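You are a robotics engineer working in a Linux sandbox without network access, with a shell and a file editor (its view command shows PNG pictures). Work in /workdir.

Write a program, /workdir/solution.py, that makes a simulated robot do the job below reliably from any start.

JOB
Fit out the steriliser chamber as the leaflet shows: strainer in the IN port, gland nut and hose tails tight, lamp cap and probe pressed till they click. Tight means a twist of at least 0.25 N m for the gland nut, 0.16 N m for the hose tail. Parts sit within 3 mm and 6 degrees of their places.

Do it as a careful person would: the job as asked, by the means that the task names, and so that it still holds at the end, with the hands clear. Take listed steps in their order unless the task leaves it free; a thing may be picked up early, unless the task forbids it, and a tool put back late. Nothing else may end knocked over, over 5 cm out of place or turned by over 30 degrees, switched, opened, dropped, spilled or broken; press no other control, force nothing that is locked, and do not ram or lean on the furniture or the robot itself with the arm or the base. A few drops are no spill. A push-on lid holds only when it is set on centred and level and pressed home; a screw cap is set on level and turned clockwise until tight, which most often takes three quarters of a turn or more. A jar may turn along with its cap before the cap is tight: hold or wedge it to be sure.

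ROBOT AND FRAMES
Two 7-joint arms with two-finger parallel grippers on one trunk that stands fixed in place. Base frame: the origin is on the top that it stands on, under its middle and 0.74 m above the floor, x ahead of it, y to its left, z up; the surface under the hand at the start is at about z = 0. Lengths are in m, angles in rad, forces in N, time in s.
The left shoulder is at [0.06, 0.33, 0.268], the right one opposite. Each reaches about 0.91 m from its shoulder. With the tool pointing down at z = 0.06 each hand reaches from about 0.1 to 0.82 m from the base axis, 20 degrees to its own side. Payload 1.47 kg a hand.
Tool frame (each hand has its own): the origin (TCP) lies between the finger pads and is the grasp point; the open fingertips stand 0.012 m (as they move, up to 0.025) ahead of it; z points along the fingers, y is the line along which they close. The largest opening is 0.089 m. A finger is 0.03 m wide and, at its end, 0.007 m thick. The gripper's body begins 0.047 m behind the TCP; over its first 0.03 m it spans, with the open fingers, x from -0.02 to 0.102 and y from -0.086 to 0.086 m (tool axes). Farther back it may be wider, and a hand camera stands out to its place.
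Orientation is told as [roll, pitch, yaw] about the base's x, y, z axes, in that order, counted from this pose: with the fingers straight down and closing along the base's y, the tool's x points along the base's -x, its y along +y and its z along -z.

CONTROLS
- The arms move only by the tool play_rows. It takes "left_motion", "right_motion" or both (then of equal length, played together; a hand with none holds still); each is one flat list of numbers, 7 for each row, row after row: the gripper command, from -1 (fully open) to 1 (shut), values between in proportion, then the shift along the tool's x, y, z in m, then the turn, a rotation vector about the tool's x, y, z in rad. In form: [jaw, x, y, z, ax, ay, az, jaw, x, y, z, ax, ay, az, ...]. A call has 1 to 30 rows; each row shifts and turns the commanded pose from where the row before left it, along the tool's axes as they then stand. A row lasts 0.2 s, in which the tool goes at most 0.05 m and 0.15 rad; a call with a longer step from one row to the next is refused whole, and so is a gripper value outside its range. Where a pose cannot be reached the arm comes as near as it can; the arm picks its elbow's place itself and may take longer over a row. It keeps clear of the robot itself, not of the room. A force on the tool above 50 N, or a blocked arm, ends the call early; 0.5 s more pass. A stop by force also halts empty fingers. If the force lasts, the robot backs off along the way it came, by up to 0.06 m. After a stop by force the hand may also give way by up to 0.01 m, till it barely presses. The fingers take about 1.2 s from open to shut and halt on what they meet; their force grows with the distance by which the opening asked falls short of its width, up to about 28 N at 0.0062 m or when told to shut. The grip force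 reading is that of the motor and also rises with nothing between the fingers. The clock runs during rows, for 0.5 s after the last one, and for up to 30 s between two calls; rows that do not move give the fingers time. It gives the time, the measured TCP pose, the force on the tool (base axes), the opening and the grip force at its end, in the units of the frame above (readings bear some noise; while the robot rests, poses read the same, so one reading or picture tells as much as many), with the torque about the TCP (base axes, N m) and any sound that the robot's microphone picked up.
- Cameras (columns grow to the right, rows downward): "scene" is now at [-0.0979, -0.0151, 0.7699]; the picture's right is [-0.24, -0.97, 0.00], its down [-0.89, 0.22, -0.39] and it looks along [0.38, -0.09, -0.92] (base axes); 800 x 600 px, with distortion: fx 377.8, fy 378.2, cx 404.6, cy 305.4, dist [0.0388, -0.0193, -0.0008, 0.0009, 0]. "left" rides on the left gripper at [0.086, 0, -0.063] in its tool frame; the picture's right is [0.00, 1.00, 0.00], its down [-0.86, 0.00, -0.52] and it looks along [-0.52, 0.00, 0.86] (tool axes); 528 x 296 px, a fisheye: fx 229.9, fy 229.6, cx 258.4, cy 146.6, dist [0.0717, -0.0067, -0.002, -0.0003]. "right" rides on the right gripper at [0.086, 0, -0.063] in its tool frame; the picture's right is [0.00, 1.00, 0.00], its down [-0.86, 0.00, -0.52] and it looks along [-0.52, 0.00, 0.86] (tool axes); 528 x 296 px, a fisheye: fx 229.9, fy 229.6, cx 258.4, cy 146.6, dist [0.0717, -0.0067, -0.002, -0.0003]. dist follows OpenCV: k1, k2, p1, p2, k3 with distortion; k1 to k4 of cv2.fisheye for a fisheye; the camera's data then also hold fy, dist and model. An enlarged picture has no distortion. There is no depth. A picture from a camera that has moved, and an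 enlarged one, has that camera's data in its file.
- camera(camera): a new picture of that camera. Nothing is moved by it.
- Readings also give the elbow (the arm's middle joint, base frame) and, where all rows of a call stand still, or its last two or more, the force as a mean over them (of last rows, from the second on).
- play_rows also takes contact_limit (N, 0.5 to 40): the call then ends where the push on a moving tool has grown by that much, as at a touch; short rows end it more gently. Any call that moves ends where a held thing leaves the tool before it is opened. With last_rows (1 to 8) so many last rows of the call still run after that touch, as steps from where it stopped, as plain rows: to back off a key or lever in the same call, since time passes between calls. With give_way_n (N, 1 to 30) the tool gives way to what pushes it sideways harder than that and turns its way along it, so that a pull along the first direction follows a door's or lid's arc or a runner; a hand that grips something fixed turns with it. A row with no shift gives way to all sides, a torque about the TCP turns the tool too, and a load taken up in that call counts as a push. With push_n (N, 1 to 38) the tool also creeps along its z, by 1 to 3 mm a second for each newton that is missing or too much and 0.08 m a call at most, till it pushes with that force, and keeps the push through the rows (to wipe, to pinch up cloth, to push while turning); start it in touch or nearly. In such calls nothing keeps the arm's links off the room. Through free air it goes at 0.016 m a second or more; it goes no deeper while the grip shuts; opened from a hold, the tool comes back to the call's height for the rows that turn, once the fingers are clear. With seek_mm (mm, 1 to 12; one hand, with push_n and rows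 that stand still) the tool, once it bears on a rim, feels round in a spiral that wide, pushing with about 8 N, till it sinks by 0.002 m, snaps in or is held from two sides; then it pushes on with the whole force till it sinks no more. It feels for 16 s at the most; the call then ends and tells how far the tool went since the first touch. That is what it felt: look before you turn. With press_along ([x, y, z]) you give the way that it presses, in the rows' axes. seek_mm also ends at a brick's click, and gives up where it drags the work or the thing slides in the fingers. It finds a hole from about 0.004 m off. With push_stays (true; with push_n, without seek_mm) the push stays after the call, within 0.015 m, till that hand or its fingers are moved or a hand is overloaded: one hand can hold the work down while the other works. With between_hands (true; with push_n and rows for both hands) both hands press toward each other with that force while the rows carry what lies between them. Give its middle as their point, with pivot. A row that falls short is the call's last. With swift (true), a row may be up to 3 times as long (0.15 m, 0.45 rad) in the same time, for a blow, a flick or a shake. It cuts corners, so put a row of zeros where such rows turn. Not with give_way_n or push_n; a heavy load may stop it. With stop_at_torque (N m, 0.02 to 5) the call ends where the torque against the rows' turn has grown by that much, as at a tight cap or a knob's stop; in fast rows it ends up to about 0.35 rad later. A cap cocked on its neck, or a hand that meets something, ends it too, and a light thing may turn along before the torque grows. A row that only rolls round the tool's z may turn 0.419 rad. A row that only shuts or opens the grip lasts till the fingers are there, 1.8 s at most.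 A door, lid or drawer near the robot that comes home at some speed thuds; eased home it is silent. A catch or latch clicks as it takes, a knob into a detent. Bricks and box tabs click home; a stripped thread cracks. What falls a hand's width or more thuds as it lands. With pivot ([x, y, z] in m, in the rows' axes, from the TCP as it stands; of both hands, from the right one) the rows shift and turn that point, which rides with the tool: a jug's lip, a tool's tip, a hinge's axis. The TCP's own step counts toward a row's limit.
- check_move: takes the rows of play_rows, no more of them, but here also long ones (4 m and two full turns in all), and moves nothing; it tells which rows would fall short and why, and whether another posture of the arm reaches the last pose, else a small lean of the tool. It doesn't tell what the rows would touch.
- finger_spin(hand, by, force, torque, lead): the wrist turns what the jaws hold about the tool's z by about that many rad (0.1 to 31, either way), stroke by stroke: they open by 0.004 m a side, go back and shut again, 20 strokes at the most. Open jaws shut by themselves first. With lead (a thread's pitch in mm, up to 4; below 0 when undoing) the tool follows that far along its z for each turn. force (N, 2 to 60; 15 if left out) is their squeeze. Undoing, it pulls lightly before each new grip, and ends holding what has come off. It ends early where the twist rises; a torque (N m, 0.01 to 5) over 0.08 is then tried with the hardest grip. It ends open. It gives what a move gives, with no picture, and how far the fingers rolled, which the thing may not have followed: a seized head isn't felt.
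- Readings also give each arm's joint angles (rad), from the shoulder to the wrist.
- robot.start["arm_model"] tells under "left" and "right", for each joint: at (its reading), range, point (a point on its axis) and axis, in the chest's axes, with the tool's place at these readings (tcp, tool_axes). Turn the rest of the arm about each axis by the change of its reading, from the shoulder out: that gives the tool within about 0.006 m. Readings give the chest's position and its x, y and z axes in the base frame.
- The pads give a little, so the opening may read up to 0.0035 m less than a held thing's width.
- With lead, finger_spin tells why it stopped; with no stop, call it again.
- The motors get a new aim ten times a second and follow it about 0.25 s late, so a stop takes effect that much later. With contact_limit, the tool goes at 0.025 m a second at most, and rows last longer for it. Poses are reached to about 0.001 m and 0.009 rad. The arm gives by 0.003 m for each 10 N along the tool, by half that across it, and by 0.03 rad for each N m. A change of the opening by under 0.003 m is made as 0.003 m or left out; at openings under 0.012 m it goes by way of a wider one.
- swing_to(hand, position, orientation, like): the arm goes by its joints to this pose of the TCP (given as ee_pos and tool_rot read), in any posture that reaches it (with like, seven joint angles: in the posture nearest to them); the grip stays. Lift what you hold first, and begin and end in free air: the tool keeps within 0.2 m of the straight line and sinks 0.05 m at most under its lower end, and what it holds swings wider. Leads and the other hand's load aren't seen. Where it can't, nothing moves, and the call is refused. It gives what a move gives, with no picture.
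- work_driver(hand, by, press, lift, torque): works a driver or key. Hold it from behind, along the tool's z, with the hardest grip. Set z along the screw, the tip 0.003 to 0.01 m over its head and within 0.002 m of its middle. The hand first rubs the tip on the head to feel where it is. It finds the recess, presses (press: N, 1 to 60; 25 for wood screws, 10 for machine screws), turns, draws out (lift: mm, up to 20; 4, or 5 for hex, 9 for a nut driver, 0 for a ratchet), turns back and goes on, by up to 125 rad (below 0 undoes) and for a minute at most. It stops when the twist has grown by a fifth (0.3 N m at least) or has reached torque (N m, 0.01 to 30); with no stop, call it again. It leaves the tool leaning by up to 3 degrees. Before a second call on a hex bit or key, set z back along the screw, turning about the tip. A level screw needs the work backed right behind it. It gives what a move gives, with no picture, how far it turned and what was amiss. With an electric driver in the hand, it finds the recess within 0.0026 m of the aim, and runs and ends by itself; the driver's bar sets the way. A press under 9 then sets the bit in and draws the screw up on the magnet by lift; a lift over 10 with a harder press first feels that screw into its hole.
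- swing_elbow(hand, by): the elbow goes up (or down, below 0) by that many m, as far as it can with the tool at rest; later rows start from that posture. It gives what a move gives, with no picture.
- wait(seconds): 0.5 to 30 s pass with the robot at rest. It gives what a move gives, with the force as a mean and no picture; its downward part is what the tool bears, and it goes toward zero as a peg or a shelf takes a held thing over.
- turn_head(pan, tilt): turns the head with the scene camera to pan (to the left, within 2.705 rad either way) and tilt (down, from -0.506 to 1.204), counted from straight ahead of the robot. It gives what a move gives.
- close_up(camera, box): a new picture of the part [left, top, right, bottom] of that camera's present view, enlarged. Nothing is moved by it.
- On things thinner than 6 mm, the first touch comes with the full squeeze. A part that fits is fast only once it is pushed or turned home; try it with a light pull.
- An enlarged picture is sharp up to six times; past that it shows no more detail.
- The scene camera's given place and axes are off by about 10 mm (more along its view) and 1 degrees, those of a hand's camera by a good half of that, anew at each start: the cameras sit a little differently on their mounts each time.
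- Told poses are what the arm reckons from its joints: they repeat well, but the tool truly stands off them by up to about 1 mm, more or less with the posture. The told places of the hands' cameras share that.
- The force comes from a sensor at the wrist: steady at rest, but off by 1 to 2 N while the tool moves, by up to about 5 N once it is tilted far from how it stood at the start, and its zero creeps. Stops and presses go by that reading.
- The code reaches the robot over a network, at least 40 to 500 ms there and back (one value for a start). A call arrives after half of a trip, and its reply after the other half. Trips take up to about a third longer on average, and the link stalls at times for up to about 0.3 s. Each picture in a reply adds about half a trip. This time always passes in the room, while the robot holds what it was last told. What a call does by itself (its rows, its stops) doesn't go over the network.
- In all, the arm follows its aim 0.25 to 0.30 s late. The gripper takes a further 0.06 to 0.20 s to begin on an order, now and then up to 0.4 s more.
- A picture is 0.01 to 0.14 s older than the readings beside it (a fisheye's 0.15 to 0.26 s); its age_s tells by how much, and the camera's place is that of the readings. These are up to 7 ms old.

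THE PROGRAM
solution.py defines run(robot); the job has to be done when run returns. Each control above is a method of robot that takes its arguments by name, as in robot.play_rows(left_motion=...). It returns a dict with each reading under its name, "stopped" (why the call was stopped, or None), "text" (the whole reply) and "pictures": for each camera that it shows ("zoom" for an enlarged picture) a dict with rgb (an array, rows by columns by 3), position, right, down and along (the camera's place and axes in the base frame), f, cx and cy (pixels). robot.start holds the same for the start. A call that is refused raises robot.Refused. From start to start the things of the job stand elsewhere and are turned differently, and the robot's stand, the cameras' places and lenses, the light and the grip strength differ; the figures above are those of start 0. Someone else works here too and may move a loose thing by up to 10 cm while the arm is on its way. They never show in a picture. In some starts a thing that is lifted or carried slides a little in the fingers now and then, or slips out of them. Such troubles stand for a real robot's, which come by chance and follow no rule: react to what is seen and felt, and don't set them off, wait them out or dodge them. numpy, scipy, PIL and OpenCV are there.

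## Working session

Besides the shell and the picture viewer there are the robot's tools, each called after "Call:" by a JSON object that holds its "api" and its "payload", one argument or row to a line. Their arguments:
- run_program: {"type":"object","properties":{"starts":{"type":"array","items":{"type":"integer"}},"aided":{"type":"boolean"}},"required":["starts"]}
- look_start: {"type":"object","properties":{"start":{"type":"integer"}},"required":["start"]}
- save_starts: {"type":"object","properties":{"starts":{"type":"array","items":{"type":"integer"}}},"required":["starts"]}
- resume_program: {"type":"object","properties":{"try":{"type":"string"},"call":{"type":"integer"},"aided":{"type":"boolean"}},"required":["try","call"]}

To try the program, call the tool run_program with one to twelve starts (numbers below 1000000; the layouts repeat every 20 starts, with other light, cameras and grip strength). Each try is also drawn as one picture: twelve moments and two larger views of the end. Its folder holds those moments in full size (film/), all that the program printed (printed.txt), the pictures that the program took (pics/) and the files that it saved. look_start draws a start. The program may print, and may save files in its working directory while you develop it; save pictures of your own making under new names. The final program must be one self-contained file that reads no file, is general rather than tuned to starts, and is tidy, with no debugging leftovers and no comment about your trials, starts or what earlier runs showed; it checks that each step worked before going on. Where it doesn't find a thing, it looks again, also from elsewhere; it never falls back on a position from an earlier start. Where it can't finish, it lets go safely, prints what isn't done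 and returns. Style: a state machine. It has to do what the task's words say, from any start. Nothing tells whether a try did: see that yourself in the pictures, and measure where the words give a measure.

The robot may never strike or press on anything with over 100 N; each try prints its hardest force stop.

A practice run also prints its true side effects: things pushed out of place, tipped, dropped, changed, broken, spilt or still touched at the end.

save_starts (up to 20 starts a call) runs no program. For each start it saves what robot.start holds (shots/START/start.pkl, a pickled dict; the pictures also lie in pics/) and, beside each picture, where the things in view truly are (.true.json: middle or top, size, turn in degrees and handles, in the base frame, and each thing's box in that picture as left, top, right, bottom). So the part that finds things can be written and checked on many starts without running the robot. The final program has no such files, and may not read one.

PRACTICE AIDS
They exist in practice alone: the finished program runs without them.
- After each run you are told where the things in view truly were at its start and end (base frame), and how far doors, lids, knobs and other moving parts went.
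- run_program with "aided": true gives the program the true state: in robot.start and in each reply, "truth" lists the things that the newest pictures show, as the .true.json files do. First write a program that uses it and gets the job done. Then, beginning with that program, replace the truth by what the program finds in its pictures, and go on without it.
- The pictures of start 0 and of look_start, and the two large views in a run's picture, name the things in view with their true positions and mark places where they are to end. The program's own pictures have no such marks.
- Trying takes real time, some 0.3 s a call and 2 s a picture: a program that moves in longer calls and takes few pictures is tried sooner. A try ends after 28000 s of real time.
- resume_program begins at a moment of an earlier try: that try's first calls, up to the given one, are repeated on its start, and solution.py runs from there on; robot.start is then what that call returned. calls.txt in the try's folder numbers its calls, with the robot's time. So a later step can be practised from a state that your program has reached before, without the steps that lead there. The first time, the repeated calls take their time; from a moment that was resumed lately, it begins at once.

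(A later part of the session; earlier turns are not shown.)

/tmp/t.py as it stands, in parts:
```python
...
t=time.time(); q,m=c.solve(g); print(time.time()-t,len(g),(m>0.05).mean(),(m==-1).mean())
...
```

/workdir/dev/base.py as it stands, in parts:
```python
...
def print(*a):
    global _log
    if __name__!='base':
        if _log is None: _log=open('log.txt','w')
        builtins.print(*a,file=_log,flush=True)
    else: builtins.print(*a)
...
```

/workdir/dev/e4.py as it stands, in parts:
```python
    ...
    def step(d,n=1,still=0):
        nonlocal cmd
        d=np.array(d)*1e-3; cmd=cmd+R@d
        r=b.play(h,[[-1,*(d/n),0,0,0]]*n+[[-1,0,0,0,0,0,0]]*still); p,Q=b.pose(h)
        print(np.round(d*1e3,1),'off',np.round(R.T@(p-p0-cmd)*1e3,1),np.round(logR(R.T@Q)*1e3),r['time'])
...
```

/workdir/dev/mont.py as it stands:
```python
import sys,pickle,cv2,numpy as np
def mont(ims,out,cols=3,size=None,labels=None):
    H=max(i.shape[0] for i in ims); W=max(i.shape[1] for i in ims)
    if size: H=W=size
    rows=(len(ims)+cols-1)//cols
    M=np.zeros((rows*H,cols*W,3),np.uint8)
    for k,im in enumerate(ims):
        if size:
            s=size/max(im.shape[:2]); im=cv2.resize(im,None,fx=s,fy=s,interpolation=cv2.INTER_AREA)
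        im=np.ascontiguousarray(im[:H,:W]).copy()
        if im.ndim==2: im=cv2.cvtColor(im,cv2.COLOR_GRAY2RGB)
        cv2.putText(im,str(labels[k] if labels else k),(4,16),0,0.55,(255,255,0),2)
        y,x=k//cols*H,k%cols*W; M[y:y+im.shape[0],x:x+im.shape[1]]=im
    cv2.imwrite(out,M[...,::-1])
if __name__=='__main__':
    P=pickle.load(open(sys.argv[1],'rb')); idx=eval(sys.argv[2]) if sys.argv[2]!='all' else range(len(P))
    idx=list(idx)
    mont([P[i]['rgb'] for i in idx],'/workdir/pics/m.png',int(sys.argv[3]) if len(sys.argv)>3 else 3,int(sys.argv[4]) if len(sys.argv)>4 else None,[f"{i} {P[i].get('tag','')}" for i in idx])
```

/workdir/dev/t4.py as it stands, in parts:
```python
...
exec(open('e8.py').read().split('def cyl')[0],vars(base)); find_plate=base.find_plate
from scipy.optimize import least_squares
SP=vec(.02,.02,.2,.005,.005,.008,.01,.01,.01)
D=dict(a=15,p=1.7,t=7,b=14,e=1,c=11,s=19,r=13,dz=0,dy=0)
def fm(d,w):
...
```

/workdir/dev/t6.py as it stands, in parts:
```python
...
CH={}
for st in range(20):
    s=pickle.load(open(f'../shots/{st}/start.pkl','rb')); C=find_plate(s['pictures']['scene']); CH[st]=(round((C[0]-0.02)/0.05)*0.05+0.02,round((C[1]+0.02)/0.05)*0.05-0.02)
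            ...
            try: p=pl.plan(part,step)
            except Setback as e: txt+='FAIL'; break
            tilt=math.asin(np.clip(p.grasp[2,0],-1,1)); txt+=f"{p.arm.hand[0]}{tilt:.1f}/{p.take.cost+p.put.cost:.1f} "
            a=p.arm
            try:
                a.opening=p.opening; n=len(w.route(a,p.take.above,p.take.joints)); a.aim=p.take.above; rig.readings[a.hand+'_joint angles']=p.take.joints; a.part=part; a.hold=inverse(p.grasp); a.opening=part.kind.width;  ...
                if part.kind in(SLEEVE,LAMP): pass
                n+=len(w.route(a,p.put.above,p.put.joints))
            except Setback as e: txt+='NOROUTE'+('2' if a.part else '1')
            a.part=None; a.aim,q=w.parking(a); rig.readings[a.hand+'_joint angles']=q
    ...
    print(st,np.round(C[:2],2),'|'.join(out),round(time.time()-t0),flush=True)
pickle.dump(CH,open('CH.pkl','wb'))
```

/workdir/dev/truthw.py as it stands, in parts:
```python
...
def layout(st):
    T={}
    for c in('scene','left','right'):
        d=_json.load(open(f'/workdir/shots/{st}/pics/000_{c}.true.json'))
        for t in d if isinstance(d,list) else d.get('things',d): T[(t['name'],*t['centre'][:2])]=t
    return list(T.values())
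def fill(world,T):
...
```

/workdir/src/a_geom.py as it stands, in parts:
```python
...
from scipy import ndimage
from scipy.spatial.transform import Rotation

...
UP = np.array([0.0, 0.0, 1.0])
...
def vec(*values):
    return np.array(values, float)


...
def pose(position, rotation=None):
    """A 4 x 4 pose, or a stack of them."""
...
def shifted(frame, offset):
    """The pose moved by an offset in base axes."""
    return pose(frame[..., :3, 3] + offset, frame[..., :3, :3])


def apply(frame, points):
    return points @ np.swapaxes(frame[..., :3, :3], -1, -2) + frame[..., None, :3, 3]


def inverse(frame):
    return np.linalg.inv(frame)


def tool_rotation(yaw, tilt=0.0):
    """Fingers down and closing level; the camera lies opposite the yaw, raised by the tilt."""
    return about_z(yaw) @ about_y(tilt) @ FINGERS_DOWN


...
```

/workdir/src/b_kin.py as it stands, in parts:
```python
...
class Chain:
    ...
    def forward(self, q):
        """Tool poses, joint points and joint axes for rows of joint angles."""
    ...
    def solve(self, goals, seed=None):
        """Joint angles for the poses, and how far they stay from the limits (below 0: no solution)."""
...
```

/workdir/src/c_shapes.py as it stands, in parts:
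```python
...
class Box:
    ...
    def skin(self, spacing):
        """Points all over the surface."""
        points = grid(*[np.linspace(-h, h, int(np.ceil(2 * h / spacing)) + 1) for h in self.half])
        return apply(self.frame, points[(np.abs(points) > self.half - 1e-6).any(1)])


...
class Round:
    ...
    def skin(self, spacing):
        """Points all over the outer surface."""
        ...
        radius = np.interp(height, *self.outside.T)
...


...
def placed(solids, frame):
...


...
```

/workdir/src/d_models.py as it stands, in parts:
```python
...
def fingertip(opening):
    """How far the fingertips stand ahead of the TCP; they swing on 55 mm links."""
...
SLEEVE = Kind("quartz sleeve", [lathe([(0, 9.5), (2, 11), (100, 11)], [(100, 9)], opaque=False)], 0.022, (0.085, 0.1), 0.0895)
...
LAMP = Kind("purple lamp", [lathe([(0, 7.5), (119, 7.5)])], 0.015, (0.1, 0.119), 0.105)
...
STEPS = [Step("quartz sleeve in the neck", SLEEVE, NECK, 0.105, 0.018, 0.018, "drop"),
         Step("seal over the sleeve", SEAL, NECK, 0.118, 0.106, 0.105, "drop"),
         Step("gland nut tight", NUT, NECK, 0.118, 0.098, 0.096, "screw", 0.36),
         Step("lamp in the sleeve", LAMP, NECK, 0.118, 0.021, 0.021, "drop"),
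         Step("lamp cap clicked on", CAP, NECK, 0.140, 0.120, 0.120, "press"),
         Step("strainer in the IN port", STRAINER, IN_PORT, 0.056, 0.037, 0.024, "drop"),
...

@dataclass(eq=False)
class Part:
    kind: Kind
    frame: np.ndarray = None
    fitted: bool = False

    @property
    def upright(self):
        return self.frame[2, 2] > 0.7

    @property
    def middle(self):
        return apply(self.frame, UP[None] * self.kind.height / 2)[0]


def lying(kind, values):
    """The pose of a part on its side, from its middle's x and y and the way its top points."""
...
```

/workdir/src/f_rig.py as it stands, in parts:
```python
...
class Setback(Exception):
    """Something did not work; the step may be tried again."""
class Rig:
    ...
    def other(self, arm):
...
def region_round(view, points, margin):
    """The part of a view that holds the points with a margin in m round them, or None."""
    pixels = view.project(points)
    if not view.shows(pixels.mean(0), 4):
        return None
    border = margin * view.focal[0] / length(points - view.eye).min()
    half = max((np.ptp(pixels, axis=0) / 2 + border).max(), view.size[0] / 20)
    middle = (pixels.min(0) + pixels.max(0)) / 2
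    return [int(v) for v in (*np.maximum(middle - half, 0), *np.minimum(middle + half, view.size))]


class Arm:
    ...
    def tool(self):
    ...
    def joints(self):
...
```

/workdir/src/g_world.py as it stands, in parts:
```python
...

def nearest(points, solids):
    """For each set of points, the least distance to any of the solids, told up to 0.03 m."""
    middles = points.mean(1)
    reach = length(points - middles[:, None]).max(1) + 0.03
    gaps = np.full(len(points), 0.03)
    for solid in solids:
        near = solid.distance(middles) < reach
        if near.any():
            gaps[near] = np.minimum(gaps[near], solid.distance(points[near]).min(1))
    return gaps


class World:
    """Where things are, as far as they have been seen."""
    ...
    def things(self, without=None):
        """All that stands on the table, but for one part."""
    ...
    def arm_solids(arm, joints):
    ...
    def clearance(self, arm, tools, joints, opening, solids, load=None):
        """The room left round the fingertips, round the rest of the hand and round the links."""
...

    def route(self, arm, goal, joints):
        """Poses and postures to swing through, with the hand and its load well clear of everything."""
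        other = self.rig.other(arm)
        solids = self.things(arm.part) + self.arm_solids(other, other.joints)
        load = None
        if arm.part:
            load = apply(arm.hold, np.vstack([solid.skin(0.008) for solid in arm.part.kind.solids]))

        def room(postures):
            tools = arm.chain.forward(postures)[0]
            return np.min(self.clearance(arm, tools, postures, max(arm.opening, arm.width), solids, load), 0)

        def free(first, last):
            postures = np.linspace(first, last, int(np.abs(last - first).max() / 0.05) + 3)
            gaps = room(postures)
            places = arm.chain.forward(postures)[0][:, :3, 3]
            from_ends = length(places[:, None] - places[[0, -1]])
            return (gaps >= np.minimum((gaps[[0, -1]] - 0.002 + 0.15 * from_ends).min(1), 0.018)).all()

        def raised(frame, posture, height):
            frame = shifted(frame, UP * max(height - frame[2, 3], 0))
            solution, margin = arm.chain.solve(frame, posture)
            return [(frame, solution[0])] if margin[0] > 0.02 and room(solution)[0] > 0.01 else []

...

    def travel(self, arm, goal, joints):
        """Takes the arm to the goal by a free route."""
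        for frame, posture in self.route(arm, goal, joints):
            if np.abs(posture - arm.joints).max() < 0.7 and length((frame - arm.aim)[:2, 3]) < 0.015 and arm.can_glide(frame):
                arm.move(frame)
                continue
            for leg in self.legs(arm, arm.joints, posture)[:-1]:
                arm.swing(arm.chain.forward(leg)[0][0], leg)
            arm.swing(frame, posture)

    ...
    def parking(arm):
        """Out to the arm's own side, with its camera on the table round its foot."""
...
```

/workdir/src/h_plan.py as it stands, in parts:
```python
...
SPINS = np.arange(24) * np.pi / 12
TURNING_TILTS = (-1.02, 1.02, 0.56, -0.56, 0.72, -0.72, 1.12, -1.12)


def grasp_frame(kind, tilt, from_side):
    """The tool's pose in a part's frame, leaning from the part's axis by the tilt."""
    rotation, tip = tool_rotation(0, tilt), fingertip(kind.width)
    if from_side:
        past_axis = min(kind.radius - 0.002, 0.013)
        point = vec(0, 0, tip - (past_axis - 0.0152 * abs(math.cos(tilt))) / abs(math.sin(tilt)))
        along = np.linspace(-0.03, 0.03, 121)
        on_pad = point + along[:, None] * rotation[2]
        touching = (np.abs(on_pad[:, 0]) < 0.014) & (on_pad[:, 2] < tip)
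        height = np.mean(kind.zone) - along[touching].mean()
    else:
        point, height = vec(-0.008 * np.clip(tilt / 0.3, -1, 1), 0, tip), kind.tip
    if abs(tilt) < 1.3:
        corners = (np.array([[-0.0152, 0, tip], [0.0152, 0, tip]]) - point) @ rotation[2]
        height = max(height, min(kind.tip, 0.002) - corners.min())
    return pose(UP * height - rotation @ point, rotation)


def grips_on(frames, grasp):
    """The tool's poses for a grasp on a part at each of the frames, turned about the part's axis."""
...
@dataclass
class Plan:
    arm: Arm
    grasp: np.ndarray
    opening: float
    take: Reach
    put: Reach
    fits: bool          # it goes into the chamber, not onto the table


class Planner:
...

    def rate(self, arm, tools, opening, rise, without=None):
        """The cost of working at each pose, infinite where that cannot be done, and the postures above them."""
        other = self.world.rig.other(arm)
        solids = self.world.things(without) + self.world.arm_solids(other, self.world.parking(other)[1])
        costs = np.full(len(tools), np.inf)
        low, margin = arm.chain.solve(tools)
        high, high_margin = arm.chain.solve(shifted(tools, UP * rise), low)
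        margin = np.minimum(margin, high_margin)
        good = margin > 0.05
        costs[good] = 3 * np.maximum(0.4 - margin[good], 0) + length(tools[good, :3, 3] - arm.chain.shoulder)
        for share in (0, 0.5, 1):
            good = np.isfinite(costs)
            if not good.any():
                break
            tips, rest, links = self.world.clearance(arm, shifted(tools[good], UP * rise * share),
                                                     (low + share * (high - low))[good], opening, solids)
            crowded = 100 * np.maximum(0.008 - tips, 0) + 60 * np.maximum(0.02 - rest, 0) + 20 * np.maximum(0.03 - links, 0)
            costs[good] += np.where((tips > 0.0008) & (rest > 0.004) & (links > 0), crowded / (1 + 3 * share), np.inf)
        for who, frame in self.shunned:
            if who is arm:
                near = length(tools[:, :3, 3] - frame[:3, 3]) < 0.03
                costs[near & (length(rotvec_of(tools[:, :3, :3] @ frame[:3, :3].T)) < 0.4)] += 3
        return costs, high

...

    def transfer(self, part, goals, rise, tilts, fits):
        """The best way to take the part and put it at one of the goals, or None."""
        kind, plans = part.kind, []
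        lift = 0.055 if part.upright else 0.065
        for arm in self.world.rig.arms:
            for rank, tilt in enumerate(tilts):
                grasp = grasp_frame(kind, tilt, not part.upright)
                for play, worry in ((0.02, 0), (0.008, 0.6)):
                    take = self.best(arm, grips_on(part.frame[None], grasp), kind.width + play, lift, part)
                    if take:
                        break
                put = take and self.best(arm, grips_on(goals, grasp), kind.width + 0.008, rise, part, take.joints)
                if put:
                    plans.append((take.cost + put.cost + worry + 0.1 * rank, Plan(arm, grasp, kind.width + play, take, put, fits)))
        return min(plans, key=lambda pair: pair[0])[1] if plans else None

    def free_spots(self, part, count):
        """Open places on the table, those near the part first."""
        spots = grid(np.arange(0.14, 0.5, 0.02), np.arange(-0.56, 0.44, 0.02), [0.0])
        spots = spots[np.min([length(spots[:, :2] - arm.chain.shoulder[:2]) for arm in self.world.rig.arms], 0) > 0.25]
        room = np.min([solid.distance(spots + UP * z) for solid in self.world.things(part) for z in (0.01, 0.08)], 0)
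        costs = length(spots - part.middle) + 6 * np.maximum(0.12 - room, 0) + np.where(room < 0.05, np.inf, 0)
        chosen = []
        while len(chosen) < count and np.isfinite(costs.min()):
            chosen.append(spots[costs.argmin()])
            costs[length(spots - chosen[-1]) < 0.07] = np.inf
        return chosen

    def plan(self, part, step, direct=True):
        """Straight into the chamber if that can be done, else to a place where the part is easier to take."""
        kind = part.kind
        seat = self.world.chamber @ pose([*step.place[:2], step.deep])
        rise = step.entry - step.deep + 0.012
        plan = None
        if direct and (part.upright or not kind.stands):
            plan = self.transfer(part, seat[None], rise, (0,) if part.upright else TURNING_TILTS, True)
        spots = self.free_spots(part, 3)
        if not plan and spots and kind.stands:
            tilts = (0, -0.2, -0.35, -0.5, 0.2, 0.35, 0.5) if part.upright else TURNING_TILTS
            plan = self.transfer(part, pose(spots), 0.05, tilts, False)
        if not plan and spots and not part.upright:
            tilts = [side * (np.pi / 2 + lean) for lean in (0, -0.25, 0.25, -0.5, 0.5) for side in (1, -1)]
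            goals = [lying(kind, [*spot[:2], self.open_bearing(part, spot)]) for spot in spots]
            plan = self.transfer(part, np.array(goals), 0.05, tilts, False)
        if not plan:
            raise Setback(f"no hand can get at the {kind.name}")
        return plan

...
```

```bash
cd /workdir/dev; python3 - <<'E'
s=open('../src/h_plan.py').read()
s=s.replace('''def grasp_frame(kind, tilt, from_side):
    """The tool's pose in a part's frame, leaning from the part's axis by the tilt."""
    rotation, tip = tool_rotation(0, tilt), fingertip(kind.width)
    if from_side:
        past_axis = min(kind.radius - 0.002, 0.013)
''','''def grasp_frame(kind, tilt, past_axis=None):
    """The tool's pose in a part's frame, leaning from the part's axis by the tilt.

    On a lying part, the deeper corner of the pads reaches so far past its axis."""
    rotation, tip = tool_rotation(0, tilt), fingertip(kind.width)
    if past_axis:
''')
i=s.index('    def transfer('); j=s.index('    def free_spots')
s=s[:i]+'''    def takes(self, part, frames, tilts):
        """Ways to take the part where it stands or lies: (extra cost, arm, grasp, opening, reach)."""
        kind = part.kind
        deep = None if frames[0, 2, 2] > 0.7 else min(kind.radius - 0.002, 0.013)
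        choices = [(deep, 0.02, 0), (deep, 0.008, 0.6)] + ([(0.0055, 0.02, 1), (0.0055, 0.008, 1.6)] if deep else [])
        for arm in self.world.rig.arms:
            for rank, tilt in enumerate(tilts):
                for past_axis, play, worry in choices:
                    grasp = grasp_frame(kind, tilt, past_axis)
                    take = self.best(arm, grips_on(frames, grasp), kind.width + play, 0.06, part)
                    if take:
                        yield worry + 0.1 * rank, arm, grasp, kind.width + play, take
                        break

    def transfer(self, part, goals, rise, tilts, fits):
        """The best way to take the part and put it at one of the goals, or None."""
        best, least = None, np.inf
        for worry, arm, grasp, opening, take in self.takes(part, part.frame[None], tilts):
            put = self.best(arm, grips_on(goals, grasp), part.kind.width + 0.008, rise, part, take.joints)
            if put and worry + take.cost + put.cost < least:
                best, least = Plan(arm, grasp, opening, take, put, fits), worry + take.cost + put.cost
        return best

'''+s[j:]
s=s.replace("tilts = (0, -0.2, -0.35, -0.5, 0.2, 0.35, 0.5) if","tilts = (0, -0.2, -0.35, -0.5, -0.62, 0.2, 0.35, 0.5) if")
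i=s.index("            goals = [lying(kind")
s=s[:i]+'''            goals = [take.tool @ inverse(grasp) for spot in spots
                     for _, _, grasp, _, take in self.takes(part, np.array([lying(kind, [*spot[:2], bearing]) for bearing in SPINS[::2]]),
                                                            TURNING_TILTS[:2]) if take.cost < 2]
            goals = [lying(kind, [*apply(goal, UP[None] * kind.height / 2)[0, :2], math.atan2(goal[1, 2], goal[0, 2])]) for goal in goals]
            plan = goals and self.transfer(part, np.array(goals), 0.05, tilts, False)
        if not plan:
            raise Setback(f"no hand can get at the {kind.name}")
        return plan
'''
s=s.replace("good = margin > 0.05","good = margin > 0.03")
open('../src/h_plan.py','w').write(s)
s=open('t6.py').read()
s=s.replace("for st in range(20):","for st in eval(sys.argv[1]):").replace("pickle.dump(CH,open('CH.pkl','wb'))","")
s=s.replace("except Setback as e: txt+='NOROUTE'+('2' if a.part else '1')","""except Setback as e:
                txt+='NOROUTE'+('2' if a.part else '1'); R=p.put if a.part else p.take
                if len(sys.argv)>2:
                    o=rig.other(a); S=w.things(a.part)+w.arm_solids(o,o.joints); Q=np.linspace(a.joints,R.joints,12); T=a.chain.forward(Q)[0]
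                    print(part.kind.name,a.hand,a.joints.round(2),R.joints.round(2)); print(np.c_[T[:,:3,3],np.array(w.clearance(a,T,Q,a.opening,S)).T].round(3).T)""")
open('t6.py','w').write(s)
E
python3 t6.py "[0,4,9,16]" v; python3 t6.py "[7,11,12,14,15,17,19]"
```

```text
lamp cap left [-1.05 -0.4   0.    2.18  0.    1.37 -0.  ] [ 1.24  1.02 -0.    0.87  0.    1.25  0.45]
[[ 0.239  0.325  0.412  0.493  0.561  0.609  0.631  0.624  0.585  0.514  0.414  0.29 ]
 [ 0.642  0.627  0.589  0.526  0.441  0.336  0.216  0.088 -0.04  -0.158 -0.259 -0.334]
 [ 0.318  0.32   0.318  0.31   0.298  0.28   0.258  0.232  0.202  0.169  0.132  0.093]
 [ 0.03   0.03   0.03   0.03   0.03   0.03   0.023  0.021 -0.002 -0.002  0.03   0.03 ]
 [ 0.03   0.03   0.03   0.03   0.03   0.03   0.025  0.008 -0.002 -0.002  0.03   0.03 ]
 [ 0.03   0.03   0.03   0.03   0.03   0.03   0.03   0.03   0.03   0.03   0.03   0.03 ]]
hose tail left [ 1.46  0.33  0.01  2.05 -0.47  1.16 -0.64] [ 1.31  0.8  -0.01  1.98  0.35 -0.67 -0.13]
[[ 0.189  0.174  0.163  0.156  0.156  0.163  0.176  0.195  0.22   0.249  0.28   0.312]
 [-0.085 -0.117 -0.15  -0.183 -0.215 -0.245 -0.271 -0.292 -0.307 -0.314 -0.314 -0.306]
 [ 0.092  0.067  0.049  0.037  0.03   0.028  0.03   0.035  0.043  0.053  0.065  0.078]
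 [ 0.03   0.03   0.03   0.03   0.03  -1.    -1.     0.03   0.03   0.03   0.03   0.03 ]
 [ 0.03   0.03   0.009 -0.006 -0.013 -0.018 -0.012  0.004  0.016  0.03   0.03   0.03 ]
 [ 0.03   0.03   0.03   0.022  0.014  0.012  0.014  0.022  0.03   0.03   0.03   0.03 ]]
0 [ 0.32 -0.07] slee:l0.0/1.9 |seal:r0.0/1.4 |nut:r-0.5/0.9 r0.0/1.8 |lamp:l0.0/1.1 |cap:l0.0/1.7 NOROUTE1|stra:l-0.6/1.2 r0.0/2.1 |tail:r1.0/2.4 r0.0/2.1 |tail:l1.0/1.8 NOROUTE2r0.0/1.6 |prob:r-1.0/2.1  12
gland nut left [-1.05 -0.4   0.    2.18 -0.    1.37 -0.  ] [ 1.28  1.    0.    0.93 -0.    1.21 -1.08]
[[ 0.239  0.326  0.413  0.493  0.56   0.606  0.626  0.615  0.571  0.496  0.391  0.263]
 [ 0.642  0.626  0.586  0.521  0.434  0.326  0.204  0.075 -0.052 -0.169 -0.267 -0.339]
 [ 0.318  0.319  0.315  0.307  0.294  0.276  0.253  0.227  0.196  0.162  0.126  0.087]
 [ 0.03   0.03   0.03   0.03   0.03   0.03   0.03  -0.002 -0.002  0.03   0.03   0.03 ]
 [ 0.03   0.03   0.03   0.03   0.03   0.03   0.03  -0.001 -0.002  0.022  0.03   0.03 ]
 [ 0.03   0.03   0.03   0.03   0.03   0.03   0.03   0.03   0.03   0.03   0.03   0.03 ]]
4 [ 0.38 -0.12] slee:l0.0/1.7 |seal:l0.0/1.6 |nut:l0.0/1.7 NOROUTE1|lamp:l0.0/1.2 |cap:r-0.5/1.3 r0.0/1.8 |stra:r0.0/2.2 |tail:r1.0/1.7 r0.0/1.8 |tail:r1.3/2.1 l1.0/1.9 l0.0/1.5 |prob:r-1.0/1.8  16
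hose tail left [-1.05 -0.4   0.    2.18  0.    1.37  0.  ] [ 1.26  0.29  0.02  2.28 -1.13  0.05 -1.95]
[[ 0.239  0.305  0.377  0.448  0.512  0.558  0.577  0.563  0.511  0.421  0.301  0.16 ]
 [ 0.642  0.634  0.607  0.557  0.482  0.383  0.267  0.141  0.018 -0.09  -0.168 -0.207]
 [ 0.318  0.301  0.286  0.27   0.254  0.237  0.218  0.197  0.173  0.147  0.119  0.092]
 [ 0.03   0.03   0.03   0.03   0.03   0.03   0.03   0.03   0.03   0.03   0.007  0.03 ]
 [ 0.03   0.03   0.03   0.03   0.03   0.03   0.03   0.03   0.03   0.023  0.03   0.027]
 [ 0.03   0.03   0.03   0.03   0.03   0.03   0.03   0.03   0.03   0.03   0.03   0.03 ]]
temperature probe left [ 1.37  0.48  0.01  1.83 -0.5   1.2  -0.74] [ 1.16  0.48 -0.    2.57  0.12 -0.94 -0.01]
[[ 0.249  0.237  0.226  0.218  0.214  0.215  0.221  0.232  0.246  0.264  0.283  0.301]
 [-0.131 -0.147 -0.163 -0.177 -0.189 -0.199 -0.205 -0.206 -0.202 -0.191 -0.174 -0.151]
 [ 0.091  0.064  0.043  0.029  0.022  0.02   0.024  0.033  0.045  0.062  0.081  0.104]
 [ 0.03   0.03   0.03   0.03  -1.    -1.    -1.     0.03   0.021  0.02   0.002  0.015]
 [ 0.03   0.03   0.03   0.03   0.025  0.021  0.022  0.017  0.013  0.011  0.024  0.03 ]
 [ 0.03   0.03   0.03   0.03   0.03   0.03   0.03   0.03   0.03   0.03   0.03   0.03 ]]
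9 [ 0.36 -0.18] slee:r0.0/1.7 |seal:r0.0/1.3 |nut:r0.0/1.0 |lamp:r0.0/1.2 |cap:r0.0/1.1 |stra:r0.0/2.1 |tail:l1.0/2.2 NOROUTE1r0.0/2.2 |tail:l1.0/2.1 r0.0/1.6 |prob:l1.0/2.3 NOROUTE2 8
16 [0.38 0.09] slee:l0.0/1.9 |seal:l0.0/1.6 |nut:r-0.5/1.6 r0.0/1.9 |lamp:l0.0/1.5 |cap:r0.0/1.3 |stra:l0.0/1.8 |tail:l1.0/2.1 l0.0/1.8 |tail:l1.0/1.7 r0.0/1.1 |prob:r1.0/1.8  11
7 [ 0.31 -0.06] slee:r0.0/1.9 |seal:r-0.5/1.8 r0.0/1.8 |nut:r0.0/1.1 |lamp:r0.0/1.3 |cap:r-0.5/1.6 r0.0/1.8 |stra:l0.0/1.9 |tail:l1.0/3.1 NOROUTE1r0.0/1.7 |tail:l1.0/1.9 NOROUTE2r0.0/1.6 |prob:l1.0/2.1  11
11 [ 0.31 -0.11] slee:r0.0/1.9 |seal:r-0.6/2.5 r0.0/1.9 |nut:r0.3/1.9 r0.0/1.1 |lamp:r0.0/1.3 |cap:r0.0/1.0 |stra:l0.0/2.1 |tail:l1.0/2.4 r0.0/2.3 |tail:l1.0/3.0 r0.0/1.7 |prob:l-1.0/1.9  12
12 [ 0.38 -0.12] slee:l0.0/1.7 |seal:r-0.5/1.4 r0.0/1.9 |nut:r0.0/1.0 |lamp:l0.0/1.2 |cap:r0.0/2.1 |stra:r0.0/2.1 |tail:r1.0/1.4 r0.0/1.8 |tail:r-0.6/1.8 r0.0/1.6 |prob:l-1.0/2.1  10
14 [ 0.33 -0.09] slee:l0.0/1.7 |seal:r-0.5/1.3 r0.0/1.9 |nut:l0.0/1.3 |lamp:l0.0/1.1 |cap:r0.0/1.1 |stra:r0.0/3.4 |tail:r1.0/3.2 r0.0/1.9 |tail:r1.6/2.3 r1.0/1.7 r0.0/1.0 |prob:r-1.6/1.3 FAIL 22
15 [ 0.38 -0.04] slee:l0.0/1.6 |seal:r0.0/2.7 |nut:r-0.5/1.4 r0.0/1.9 |lamp:l0.0/1.1 |cap:r0.0/1.3 |stra:l0.0/1.9 |tail:r1.1/2.0 r-0.6/2.2 r0.0/1.9 |tail:r1.0/1.7 r0.0/1.1 |prob:r-1.0/4.1 NOROUTE1 14
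17 [ 0.32 -0.16] slee:l0.0/1.7 |seal:r0.0/1.2 |nut:r0.0/1.5 |lamp:r0.0/1.2 |cap:r-0.5/1.8 r0.0/1.6 |stra:l0.0/2.1 |tail:r-1.1/1.6 FAIL|tail:r1.0/1.6 r0.0/1.3 |prob:l1.0/1.6  15
19 [ 0.38 -0.17] slee:r0.0/1.8 |seal:r0.0/1.3 |nut:r0.0/1.9 |lamp:r0.0/1.2 |cap:r0.0/1.3 |stra:r0.0/2.2 |tail:l-0.6/1.5 r0.0/1.8 |tail:l1.0/2.9 r0.0/0.9 |prob:FAIL 11
```

```bash
cd /workdir/dev; python3 - <<'E'
s=open('../src/g_world.py').read()
i=s.index('        def raised(frame, posture'); j=s.index('    def travel(')
s=s[:i]+'''        stops = [(arm.aim, arm.joints), (goal, joints), *self.waypoints(arm, goal, joints)]
        postures = np.array([posture for _, posture in stops])
        times = np.abs(postures[:, None] - postures).max(2) + 1.2
        times[2:][room(postures[2:]) < 0.015] = np.inf
        tested = set()
        while True:
            total, before = dijkstra(times, indices=0, return_predecessors=True)
            if np.isinf(total[1]):
                raise Setback(f"no free way for the {arm.hand} arm")
            path = [1]
            while path[0]:
                path.insert(0, before[path[0]])
            for leg in zip(path[:-1], path[1:]):
                if leg not in tested and not free(*postures[list(leg)]):
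                    times[leg] = np.inf
                    break
                tested.add(leg)
            else:
                return [stops[i] for i in path[1:]]

    @staticmethod
    def waypoints(arm, goal, joints):
        """Poses above both ends of a journey, and postures with the hand drawn in."""
        stops = []
        for frame, posture in ((arm.aim, arm.joints), (goal, joints)):
            frames = shifted(frame, np.outer([0.04, 0.1, 0.18, 0.28], UP))
            solutions, margins = arm.chain.solve(frames, posture)
            stops += [stop for *stop, margin in zip(frames, solutions, margins) if margin > 0.02]
        for share in (0, 0.5, 1):
            between = arm.joints + share * (joints - arm.joints)
            for lean, elbow, wrist in ((-0.45, 2.3, 1.3), (-0.1, 1.7, 1.54)):
                posture = vec(between[0], lean, 0, elbow, 0, wrist, between[6])
                stops.append((arm.chain.forward(posture)[0][0], posture))
        return stops

'''+s[j:]
open('../src/g_world.py','w').write(s)
s=open('../src/a_geom.py').read()
s=s.replace("from scipy.spatial","from scipy.optimize import least_squares\nfrom scipy.sparse.csgraph import dijkstra\nfrom scipy.spatial")
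open('../src/a_geom.py','w').write(s)
s=open('t6.py').read()
s=s.replace("except Setback as e: txt+='FAIL'; break","""except Setback as e:
                txt+='FAIL'
                if len(sys.argv)>2:
                    print('part',part.middle,part.frame[:3,2],'spots',pl.free_spots(part,3))
                    print('takes',[(a.hand,round(math.atan2(g[2,0],-g[2,2]),2),round(t.cost,1)) for _,a,g,_,t in pl.takes(part,part.frame[None],TURNING_TILTS+(1.57,-1.57))])
                    seat=w.chamber@pose([*step.place[:2],step.deep])
                    print('puts',[(a.hand,t,np.isfinite(pl.rate(a,grips_on(seat[None],grasp_frame(part.kind,t,0.0075)),0.027,0.027,part)[0]).sum()) for a in rig.arms for t in TURNING_TILTS])
                break""").replace("math.asin(np.clip(p.grasp[2,0],-1,1))","math.atan2(p.grasp[2,0],-p.grasp[2,2])")
open('t6.py','w').write(s)
E
python3 t6.py "[0,7,9,14,15,17,19]" v
```

```text
0 [ 0.32 -0.07] slee:l0.0/1.9 |seal:r0.0/1.4 |nut:r-0.5/0.9 r0.0/1.8 |lamp:l0.0/1.1 |cap:l0.0/1.7 |stra:l-0.6/1.2 r0.0/2.1 |tail:r1.0/2.4 r0.0/2.1 |tail:l1.0/1.8 r0.0/1.6 |prob:r-1.0/2.1  11
hose tail left [ 1.32  0.52  0.04  1.83 -0.92  0.72 -0.9 ] [ 1.26  0.99 -0.02  1.55  0.39 -0.44 -0.23]
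[[ 0.266  0.25   0.238  0.231  0.229  0.233  0.244  0.26   0.282  0.308  0.337  0.368]
 [-0.252 -0.27  -0.29  -0.311 -0.331 -0.35  -0.367 -0.38  -0.389 -0.392 -0.389 -0.38 ]
 [ 0.098  0.082  0.071  0.064  0.061  0.061  0.062  0.066  0.069  0.073  0.076  0.078]
 [ 0.03   0.03   0.03   0.03   0.03   0.03   0.03   0.03   0.03   0.03   0.03   0.03 ]
 [ 0.005 -0.011 -0.018 -0.022 -0.017 -0.002  0.012  0.025  0.03   0.03   0.03   0.03 ]
 [ 0.019  0.011  0.007  0.005  0.008  0.014  0.025  0.03   0.03   0.03   0.03   0.03 ]]
7 [ 0.31 -0.06] slee:r0.0/1.9 |seal:r-0.5/1.8 r0.0/1.8 |nut:r0.0/1.1 |lamp:r0.0/1.3 |cap:r-0.5/1.6 r0.0/1.8 |stra:l0.0/1.9 |tail:l1.0/3.1 NOROUTE2r0.0/1.7 |tail:l1.0/1.9 r0.0/1.6 |prob:l1.0/2.1  11
hose tail left [-1.05 -0.4   0.    2.18  0.    1.37  0.  ] [ 1.26  0.29  0.02  2.28 -1.13  0.05 -1.95]
[[ 0.239  0.305  0.377  0.448  0.512  0.558  0.577  0.563  0.511  0.421  0.301  0.16 ]
 [ 0.642  0.634  0.607  0.557  0.482  0.383  0.267  0.141  0.018 -0.09  -0.168 -0.207]
 [ 0.318  0.301  0.286  0.27   0.254  0.237  0.218  0.197  0.173  0.147  0.119  0.092]
 [ 0.03   0.03   0.03   0.03   0.03   0.03   0.03   0.03   0.03   0.03   0.007  0.03 ]
 [ 0.03   0.03   0.03   0.03   0.03   0.03   0.03   0.03   0.03   0.023  0.03   0.027]
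 [ 0.03   0.03   0.03   0.03   0.03   0.03   0.03   0.03   0.03   0.03   0.03   0.03 ]]
9 [ 0.36 -0.18] slee:r0.0/1.7 |seal:r0.0/1.3 |nut:r0.0/1.0 |lamp:r0.0/1.2 |cap:r0.0/1.1 |stra:r0.0/2.1 |tail:l1.0/2.2 NOROUTE1r0.0/2.2 |tail:l1.0/2.1 r0.0/1.6 |prob:l1.0/2.3  7
part [0.16   0.1    0.0095] [ 0.866 -0.5    0.   ] spots [array([0.16, 0.1 , 0.  ]), array([0.24, 0.14, 0.  ]), array([0.3 , 0.42, 0.  ])]
takes []
puts [('left', -1.02, np.int64(8)), ('left', 1.02, np.int64(9)), ('left', 0.56, np.int64(11)), ('left', -0.56, np.int64(11)), ('left', 0.72, np.int64(10)), ('left', -0.72, np.int64(9)), ('left', 1.12, np.int64(5)), ('left', -1.12, np.int64(0)), ('right', -1.02, np.int64(7)), ('right', 1.02, np.int64(7)), ('right', 0.56, np.int64(11)), ('right', -0.56, np.int64(11)), ('right', 0.72, np.int64(8)), ('right', -0.72, np.int64(8)), ('right', 1.12, np.int64(5)), ('right', -1.12, np.int64(0))]
14 [ 0.33 -0.09] slee:l0.0/1.7 |seal:r-0.5/1.3 r0.0/1.9 |nut:l0.0/1.3 |lamp:l0.0/1.1 |cap:r0.0/1.1 |stra:r0.0/3.4 |tail:r1.0/3.2 r0.0/1.9 |tail:r1.6/2.3 r1.0/1.7 r0.0/1.0 |prob:r-1.6/1.3 FAIL 27
15 [ 0.38 -0.04] slee:l0.0/1.6 |seal:r0.0/2.7 |nut:r-0.5/1.4 r0.0/1.9 |lamp:l0.0/1.1 |cap:r0.0/1.3 |stra:l0.0/1.9 |tail:r2.1/2.0 r-0.6/2.2 r0.0/1.9 |tail:r1.0/1.7 r0.0/1.1 |prob:r-1.0/4.1  15
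part [ 0.38   -0.42    0.0157] [-0.866  0.5    0.   ] spots [array([ 0.38, -0.42,  0.  ]), array([ 0.44, -0.46,  0.  ]), array([ 0.3 , -0.42,  0.  ])]
takes []
puts [('left', -1.02, np.int64(7)), ('left', 1.02, np.int64(13)), ('left', 0.56, np.int64(11)), ('left', -0.56, np.int64(10)), ('left', 0.72, np.int64(13)), ('left', -0.72, np.int64(12)), ('left', 1.12, np.int64(13)), ('left', -1.12, np.int64(0)), ('right', -1.02, np.int64(8)), ('right', 1.02, np.int64(11)), ('right', 0.56, np.int64(9)), ('right', -0.56, np.int64(11)), ('right', 0.72, np.int64(11)), ('right', -0.72, np.int64(13)), ('right', 1.12, np.int64(11)), ('right', -1.12, np.int64(0))]
17 [ 0.32 -0.16] slee:l0.0/1.7 |seal:r0.0/1.2 |nut:r0.0/1.5 |lamp:r0.0/1.2 |cap:r-0.5/1.8 r0.0/1.6 |stra:l0.0/2.1 |tail:r-2.1/1.6 FAIL|tail:r1.0/1.6 r0.0/1.3 |prob:l1.0/1.6  22
part [ 0.438  -0.182   0.0095] [-0.9703 -0.2419  0.    ] spots [array([ 0.38, -0.42,  0.  ]), array([0.48, 0.06, 0.  ]), array([ 0.3 , -0.42,  0.  ])]
takes []
puts [('left', -1.02, np.int64(5)), ('left', 1.02, np.int64(7)), ('left', 0.56, np.int64(10)), ('left', -0.56, np.int64(10)), ('left', 0.72, np.int64(9)), ('left', -0.72, np.int64(8)), ('left', 1.12, np.int64(7)), ('left', -1.12, np.int64(0)), ('right', -1.02, np.int64(4)), ('right', 1.02, np.int64(5)), ('right', 0.56, np.int64(7)), ('right', -0.56, np.int64(7)), ('right', 0.72, np.int64(5)), ('right', -0.72, np.int64(5)), ('right', 1.12, np.int64(5)), ('right', -1.12, np.int64(0))]
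19 [ 0.38 -0.17] slee:r0.0/1.8 |seal:r0.0/1.3 |nut:r0.0/1.9 |lamp:r0.0/1.2 |cap:r0.0/1.3 |stra:r0.0/2.2 |tail:l-0.6/1.5 r0.0/1.8 |tail:l1.0/2.9 r0.0/0.9 |prob:FAIL 16
```

```bash
cd /workdir/dev; python3 - <<'E'
s=open('../src/g_world.py').read()
i=s.index('    def route(self'); j=s.index('        def room(postures)')
s=s[:i]+'''    def route(self, arm, begin, end, opening, solids, load=None):
        """The quickest chain of (pose, posture) from begin to end that keeps well clear of the solids, or None."""

'''+s[j:]
s=s.replace("postures, max(arm.opening, arm.width), solids, load), 0)","postures, opening, solids, load), 0)")
s=s.replace("stops = [(arm.aim, arm.joints), (goal, joints), *self.waypoints(arm, goal, joints)]","stops = [begin, end, *self.waypoints(arm, begin, end)]")
s=s.replace('''                raise Setback(f"no free way for the {arm.hand} arm")
            path''','''                return None
            path''')
s=s.replace("def waypoints(arm, goal, joints):","def waypoints(arm, begin, end):").replace("in ((arm.aim, arm.joints), (goal, joints)):","in (begin, end):").replace("between = arm.joints + share * (joints - arm.joints)","between = begin[1] + share * (end[1] - begin[1])")
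s=s.replace('''        for frame, posture in self.route(arm, goal, joints):
''','''        other = self.rig.other(arm)
        stops = self.route(arm, (arm.aim, arm.joints), (goal, joints), max(arm.opening, arm.width),
                           self.things(arm.part) + self.arm_solids(other, other.joints),
                           arm.part and load_cloud(arm.part.kind, arm.hold))
        if not stops:
            raise Setback(f"no free way for the {arm.hand} arm")
        for frame, posture in stops:
''')
s=s.replace('''def nearest(points''','''def load_cloud(kind, hold):
    return apply(hold, np.vstack([solid.skin(0.008) for solid in kind.solids]))


def nearest(points''')
open('../src/g_world.py','w').write(s)
s=open('../src/d_models.py').read()
s+='''

def resting(kind, frame):
    """The pose, standing or lying on the table, that is nearest to the frame."""
    middle = apply(frame, UP[None] * kind.height / 2)[0]
    if frame[2, 2] > 0.7:
        return pose(middle * [1, 1, 0])
    return lying(kind, [*middle[:2], math.atan2(frame[1, 2], frame[0, 2])])
'''
s=s.replace("    fitted: bool = False\n","    fitted: bool = False\n    moves: int = 0      # how often it was set down on the table\n")
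open('../src/d_models.py','w').write(s)
s=open('../src/h_plan.py').read()
s=s.replace('''class Plan:
    arm: Arm''','''class Plan:
    cost: float
    arm: Arm''')
s=s.replace('''        other = self.world.rig.other(arm)
        solids = self.world.things(without) + self.world.arm_solids(other, self.world.parking(other)[1])
        costs =''','''        solids = self.obstacles(arm, without)
        costs =''')
s=s.replace('''    def rate(self''','''    def obstacles(self, arm, without):
        other = self.world.rig.other(arm)
        return self.world.things(without) + self.world.arm_solids(other, self.world.parking(other)[1])

    def rate(self''')
i=s.index('    def transfer('); j=s.index('    def free_spots')
s=s[:i]+'''    def transfer(self, part, goals, rise, tilts, fits):
        """The best way to take the part and put it at one of the goals, or None."""
        plans = []
        for worry, arm, grasp, opening, take in self.takes(part, part.frame[None], tilts):
            put = self.best(arm, grips_on(goals, grasp), part.kind.width + 0.008, rise, part, take.joints)
            if put:
                plans.append(Plan(worry + take.cost + put.cost, arm, grasp, opening, take, put, fits))
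        for plan in sorted(plans, key=lambda plan: plan.cost):
            arm, over_part = plan.arm, (plan.take.above, plan.take.joints)
            solids, load = self.obstacles(arm, part), load_cloud(part.kind, inverse(plan.grasp))
            if (self.world.route(arm, self.world.parking(arm), over_part, plan.opening, solids)
                    and self.world.route(arm, over_part, (plan.put.above, plan.put.joints), part.kind.width, solids, load)):
                return plan
        return None

'''+s[j:]
i=s.index('    def plan(self')
s=s[:i]+'''    def fitting(self, part, step):
        """Straight into the chamber."""
        if part.kind.stands and not part.upright:
            return None
        seat = self.world.chamber @ pose([*step.place[:2], step.deep])
        return self.transfer(part, seat[None], step.entry - step.deep + 0.012, (0,) if part.upright else TURNING_TILTS, True)

    def standing_up(self, part):
        """Upright onto an open place."""
        spots = self.free_spots(part, 3) if part.kind.stands else []
        return self.transfer(part, pose(spots), 0.05, LEANING_TILTS if part.upright else TURNING_TILTS, False) if spots else None

    def laying_out(self, part):
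        """Still lying, onto an open place and turned so that a leaning hand can take it."""
        goals = []
        for spot in [] if part.upright else self.free_spots(part, 3):
            frames = np.array([lying(part.kind, [*spot[:2], bearing]) for bearing in SPINS[::2]])
            goals += [resting(part.kind, take.tool @ inverse(grasp))
                      for worry, _, grasp, _, take in self.takes(part, frames, TURNING_TILTS[:2]) if worry + take.cost < 1.6]
        return self.transfer(part, np.array(goals), 0.05, ACROSS_TILTS, False) if goals else None

    def plan(self, part, step=None):
        """Into the chamber if that is easily done and a step is given, else first to a better place."""
        best, limit = None, np.inf
        ways = [lambda: step and self.fitting(part, step), lambda: self.standing_up(part), lambda: self.laying_out(part)]
        for way in ways:
            plan = way()
            if plan and plan.cost < limit:
                best, limit = plan, plan.cost - 1.2
            if best and (best.cost < 3 or part.moves > 1):
                break
        if not best:
            raise Setback(f"no hand can get at the {part.kind.name}")
        return best

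    def hemmed_in(self, part):
        """Whether the parts that go in before this one would leave no easy way to take it."""
        first = [step.kind for step in STEPS].index(part.kind)
        built = [solid for step in STEPS[:first] for solid in placed(step.kind.solids, seat_of(step, self.world.chamber))]
        scenery, self.world.scenery = self.world.scenery, self.world.scenery + built
        try:
            tilts = LEANING_TILTS if part.upright else TURNING_TILTS + ACROSS_TILTS
            return not any(worry + take.cost < 3 for worry, _, _, _, take in self.takes(part, part.frame[None], tilts))
        finally:
            self.world.scenery = scenery
'''
s=s.replace("TURNING_TILTS = (-1.02, 1.02, 0.56, -0.56, 0.72, -0.72, 1.12, -1.12)","""LEANING_TILTS = (0, -0.2, -0.35, -0.5, -0.62, 0.2, 0.35, 0.5)
TURNING_TILTS = (-1.02, 1.02, 0.56, -0.56, 0.72, -0.72, 1.12)
ACROSS_TILTS = tuple(side * (np.pi / 2 + lean) for lean in (0, -0.25, 0.25, -0.5, 0.5) for side in (1, -1))""")
open('../src/h_plan.py','w').write(s)
s=open('../src/d_models.py').read()
s=s.replace('''@dataclass(eq=False)
class Part''','''def seat_of(step, chamber):
    return chamber @ pose([*step.place[:2], step.home])


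@dataclass(eq=False)
class Part''')
open('../src/d_models.py','w').write(s)
E
cat > t6.py <<'E'
from lib import *
CH=pickle.load(open('CH.pkl','rb'))
class FakeRobot: pass
for st in eval(sys.argv[1]):
    s=pickle.load(open(f'../shots/{st}/start.pkl','rb'))
    r=FakeRobot(); r.start=s; rig=Rig(r); w=World(rig); fill(w,layout(st)); w.chamber=pose([*CH[st],0]); pl=Planner(w); out=[]; t0=time.time()
    for a in rig.arms:
        a.aim,q=w.parking(a); rig.readings[a.hand+'_joint angles']=q
    early=[p for p in w.parts if p.frame is not None and np.hypot(*(p.middle-w.chamber[:3,3])[:2])<0.17 and p.kind not in(SLEEVE,LAMP) and pl.hemmed_in(p)]
    for step,part in [(None,p) for p in early]+list(zip(STEPS,w.parts)):
        txt=('' if step else 'EARLY ')+part.kind.name.split()[-1][:4]+':'
        for k in range(4):
            try: p=pl.plan(part,step)
            except Setback as e: txt+='FAIL'; break
            txt+=f"{p.arm.hand[0]}{math.atan2(p.grasp[2,0],-p.grasp[2,2]):.1f}/{p.cost:.1f} "
            part.frame=resting(part.kind,p.put.tool@inverse(p.grasp)); part.moves+=1
            if p.fits: part.frame=seat_of(step,w.chamber); break
            if not step: break
        out.append(txt)
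    print(st,'|'.join(out),round(time.time()-t0),flush=True)
E
(python3 t6.py "range(10)" > /tmp/a.txt 2>&1 & python3 t6.py "range(10,20)" > /tmp/b.txt 2>&1; wait); cat /tmp/a.txt /tmp/b.txt
```

```text
0 slee:l0.0/1.9 |seal:r0.0/1.4 |nut:r-0.5/1.2 r0.0/1.8 |lamp:l0.0/1.1 |cap:l0.0/1.7 |stra:l-0.6/1.6 r0.0/2.1 |tail:r1.0/2.5 r0.0/2.1 |tail:l1.0/1.9 r0.0/1.6 |prob:r-1.0/2.1  12
1 slee:l0.0/1.6 |seal:l0.0/1.5 |nut:r0.0/1.1 |lamp:l0.0/1.1 |cap:r0.0/1.1 |stra:r0.0/2.2 |tail:l1.6/3.6 l1.0/1.8 l0.0/2.2 |tail:r1.0/2.9 r0.0/1.2 |prob:r-1.0/2.2  13
2 slee:r0.0/1.9 |seal:r-0.3/2.0 r0.0/2.0 |nut:l0.0/1.4 |lamp:r0.0/1.3 |cap:l0.0/1.9 |stra:r0.0/2.2 |tail:l-0.6/2.2 r0.0/1.8 |tail:r1.0/1.8 r0.0/1.3 |prob:r1.6/1.9 r1.0/2.3  15
3 slee:l0.0/1.6 |seal:r0.0/1.6 |nut:l0.0/1.4 |lamp:l0.0/1.1 |cap:r0.0/1.5 |stra:r0.0/2.1 |tail:r1.0/2.2 r0.0/1.8 |tail:r1.0/1.9 r0.0/1.0 |prob:r-1.0/1.9  8
4 EARLY tail:r1.0/4.9 |slee:l0.0/1.7 |seal:l0.0/1.6 |nut:l0.0/1.7 |lamp:l0.0/1.2 |cap:r-0.5/1.6 r0.0/1.8 |stra:r0.0/2.2 |tail:r1.0/1.8 r0.0/1.8 |tail:l0.0/1.4 |prob:r-1.0/1.8  18
5 slee:r0.0/1.8 |seal:r0.0/1.2 |nut:r0.0/1.5 |lamp:r0.0/1.2 |cap:r0.0/2.0 |stra:r0.0/1.9 |tail:r1.0/3.4 r0.0/2.0 |tail:r1.0/2.4 r0.0/1.9 |prob:l1.0/2.4  10
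6 slee:l0.0/1.6 |seal:l0.0/1.7 |nut:l0.0/1.6 |lamp:l0.0/1.1 |cap:r-0.6/2.0 r0.0/1.8 |stra:l0.0/2.4 |tail:l1.0/1.8 l0.0/2.2 |tail:r1.0/2.3 r0.0/1.0 |prob:l1.0/1.9  9
7 slee:r0.0/1.9 |seal:r-0.5/2.1 r0.0/1.8 |nut:r0.0/1.1 |lamp:r0.0/1.3 |cap:r-0.5/1.9 r0.0/1.8 |stra:l0.0/1.9 |tail:r-1.8/1.7 r1.0/2.3 r0.0/1.7 |tail:l1.3/1.6 l1.0/1.9 r0.0/1.6 |prob:l1.0/2.2  20
8 slee:l0.0/1.7 |seal:r-0.5/2.1 r0.0/1.8 |nut:r-0.5/2.0 r0.0/1.6 |lamp:l0.0/1.2 |cap:r0.0/1.0 |stra:l0.0/2.3 |tail:r1.0/1.6 r0.0/1.8 |tail:r1.0/1.5 r0.0/1.1 |prob:r-1.0/1.8  9
9 slee:r0.0/1.7 |seal:r0.0/1.3 |nut:r0.0/1.0 |lamp:r0.0/1.2 |cap:r0.0/1.1 |stra:r0.0/2.1 |tail:l1.0/2.3 r0.0/2.2 |tail:r-2.1/1.9 r1.0/2.6 r0.0/1.0 |prob:l1.0/2.4  11
10 slee:l0.0/1.4 |seal:l0.3/3.0 l0.0/1.3 |nut:l-0.2/1.7 l0.0/1.4 |lamp:l0.0/1.1 |cap:l0.0/1.6 |stra:l0.0/1.8 |tail:l1.0/1.8 l0.0/2.0 |tail:l1.0/1.7 r0.0/1.2 |prob:r1.0/2.0  13
11 slee:r0.0/1.9 |seal:r-0.6/2.9 r0.0/1.9 |nut:r0.3/2.5 r0.0/1.1 |lamp:r0.0/1.3 |cap:r0.0/1.0 |stra:l0.0/2.1 |tail:l1.6/2.3 l1.0/1.9 r0.0/2.3 |tail:l1.6/2.8 r1.0/1.9 r0.0/1.6 |prob:l-1.0/1.9  26
12 slee:l0.0/1.7 |seal:r-0.5/1.7 r0.0/1.9 |nut:r0.0/1.0 |lamp:l0.0/1.2 |cap:r0.0/2.1 |stra:r0.0/2.1 |tail:r1.0/1.5 r0.0/1.8 |tail:r-0.6/3.1 r0.0/1.6 |prob:l-1.0/2.1  12
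13 slee:r0.0/1.9 |seal:r0.0/1.5 |nut:r0.0/1.9 |lamp:r0.0/1.3 |cap:l0.0/1.7 |stra:r0.0/2.5 |tail:r1.3/1.2 l1.0/2.0 l0.0/2.3 |tail:r1.6/1.5 r1.0/1.7 r0.0/1.0 |prob:l1.0/1.9  17
14 slee:l0.0/1.7 |seal:r-0.5/1.6 r0.0/1.9 |nut:l0.0/1.3 |lamp:l0.0/1.1 |cap:r0.0/1.1 |stra:l-0.6/1.4 l0.0/2.5 |tail:r1.6/1.9 r1.0/2.0 l0.0/2.4 |tail:r1.6/3.3 r1.0/1.8 r0.0/1.0 |prob:r-1.6/1.4 r-1.0/1.8  28
15 slee:l0.0/1.6 |seal:r0.0/2.7 |nut:r-0.5/1.7 r0.0/1.9 |lamp:l0.0/1.1 |cap:r0.0/1.3 |stra:l0.0/1.9 |tail:r2.1/2.8 r-0.6/2.5 r0.0/1.9 |tail:r1.0/1.8 r0.0/1.1 |prob:l-1.6/1.4 l-1.0/2.0  19
16 slee:l0.0/1.9 |seal:l0.0/1.6 |nut:r-0.5/1.9 r0.0/1.9 |lamp:l0.0/1.5 |cap:r0.0/1.3 |stra:l0.0/1.8 |tail:l1.0/2.2 l0.0/1.8 |tail:l1.0/1.8 r0.0/1.1 |prob:r1.0/1.9  9
17 slee:l0.0/1.7 |seal:r0.0/1.2 |nut:r0.0/1.5 |lamp:r0.0/1.2 |cap:r-0.5/2.1 r0.0/1.6 |stra:l0.0/2.1 |tail:r-2.1/2.5 r1.0/2.1 r0.0/1.6 |tail:r1.0/1.8 r0.0/1.4 |prob:l1.0/1.7  12
18 slee:l0.0/1.8 |seal:r0.0/1.6 |nut:r0.0/1.1 |lamp:l0.0/1.3 |cap:l0.0/1.4 |stra:r0.0/2.4 |tail:l1.0/2.0 r0.0/1.8 |tail:l-0.6/2.3 r0.0/1.1 |prob:r1.6/1.7 r1.0/1.5  11
19 EARLY prob:FAIL|slee:r0.0/1.8 |seal:r0.0/1.3 |nut:r0.0/1.9 |lamp:r0.0/1.2 |cap:r0.0/1.3 |stra:r0.0/2.2 |tail:l-0.6/1.8 r0.0/1.8 |tail:l1.0/3.0 r0.0/0.9 |prob:FAIL 20
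```

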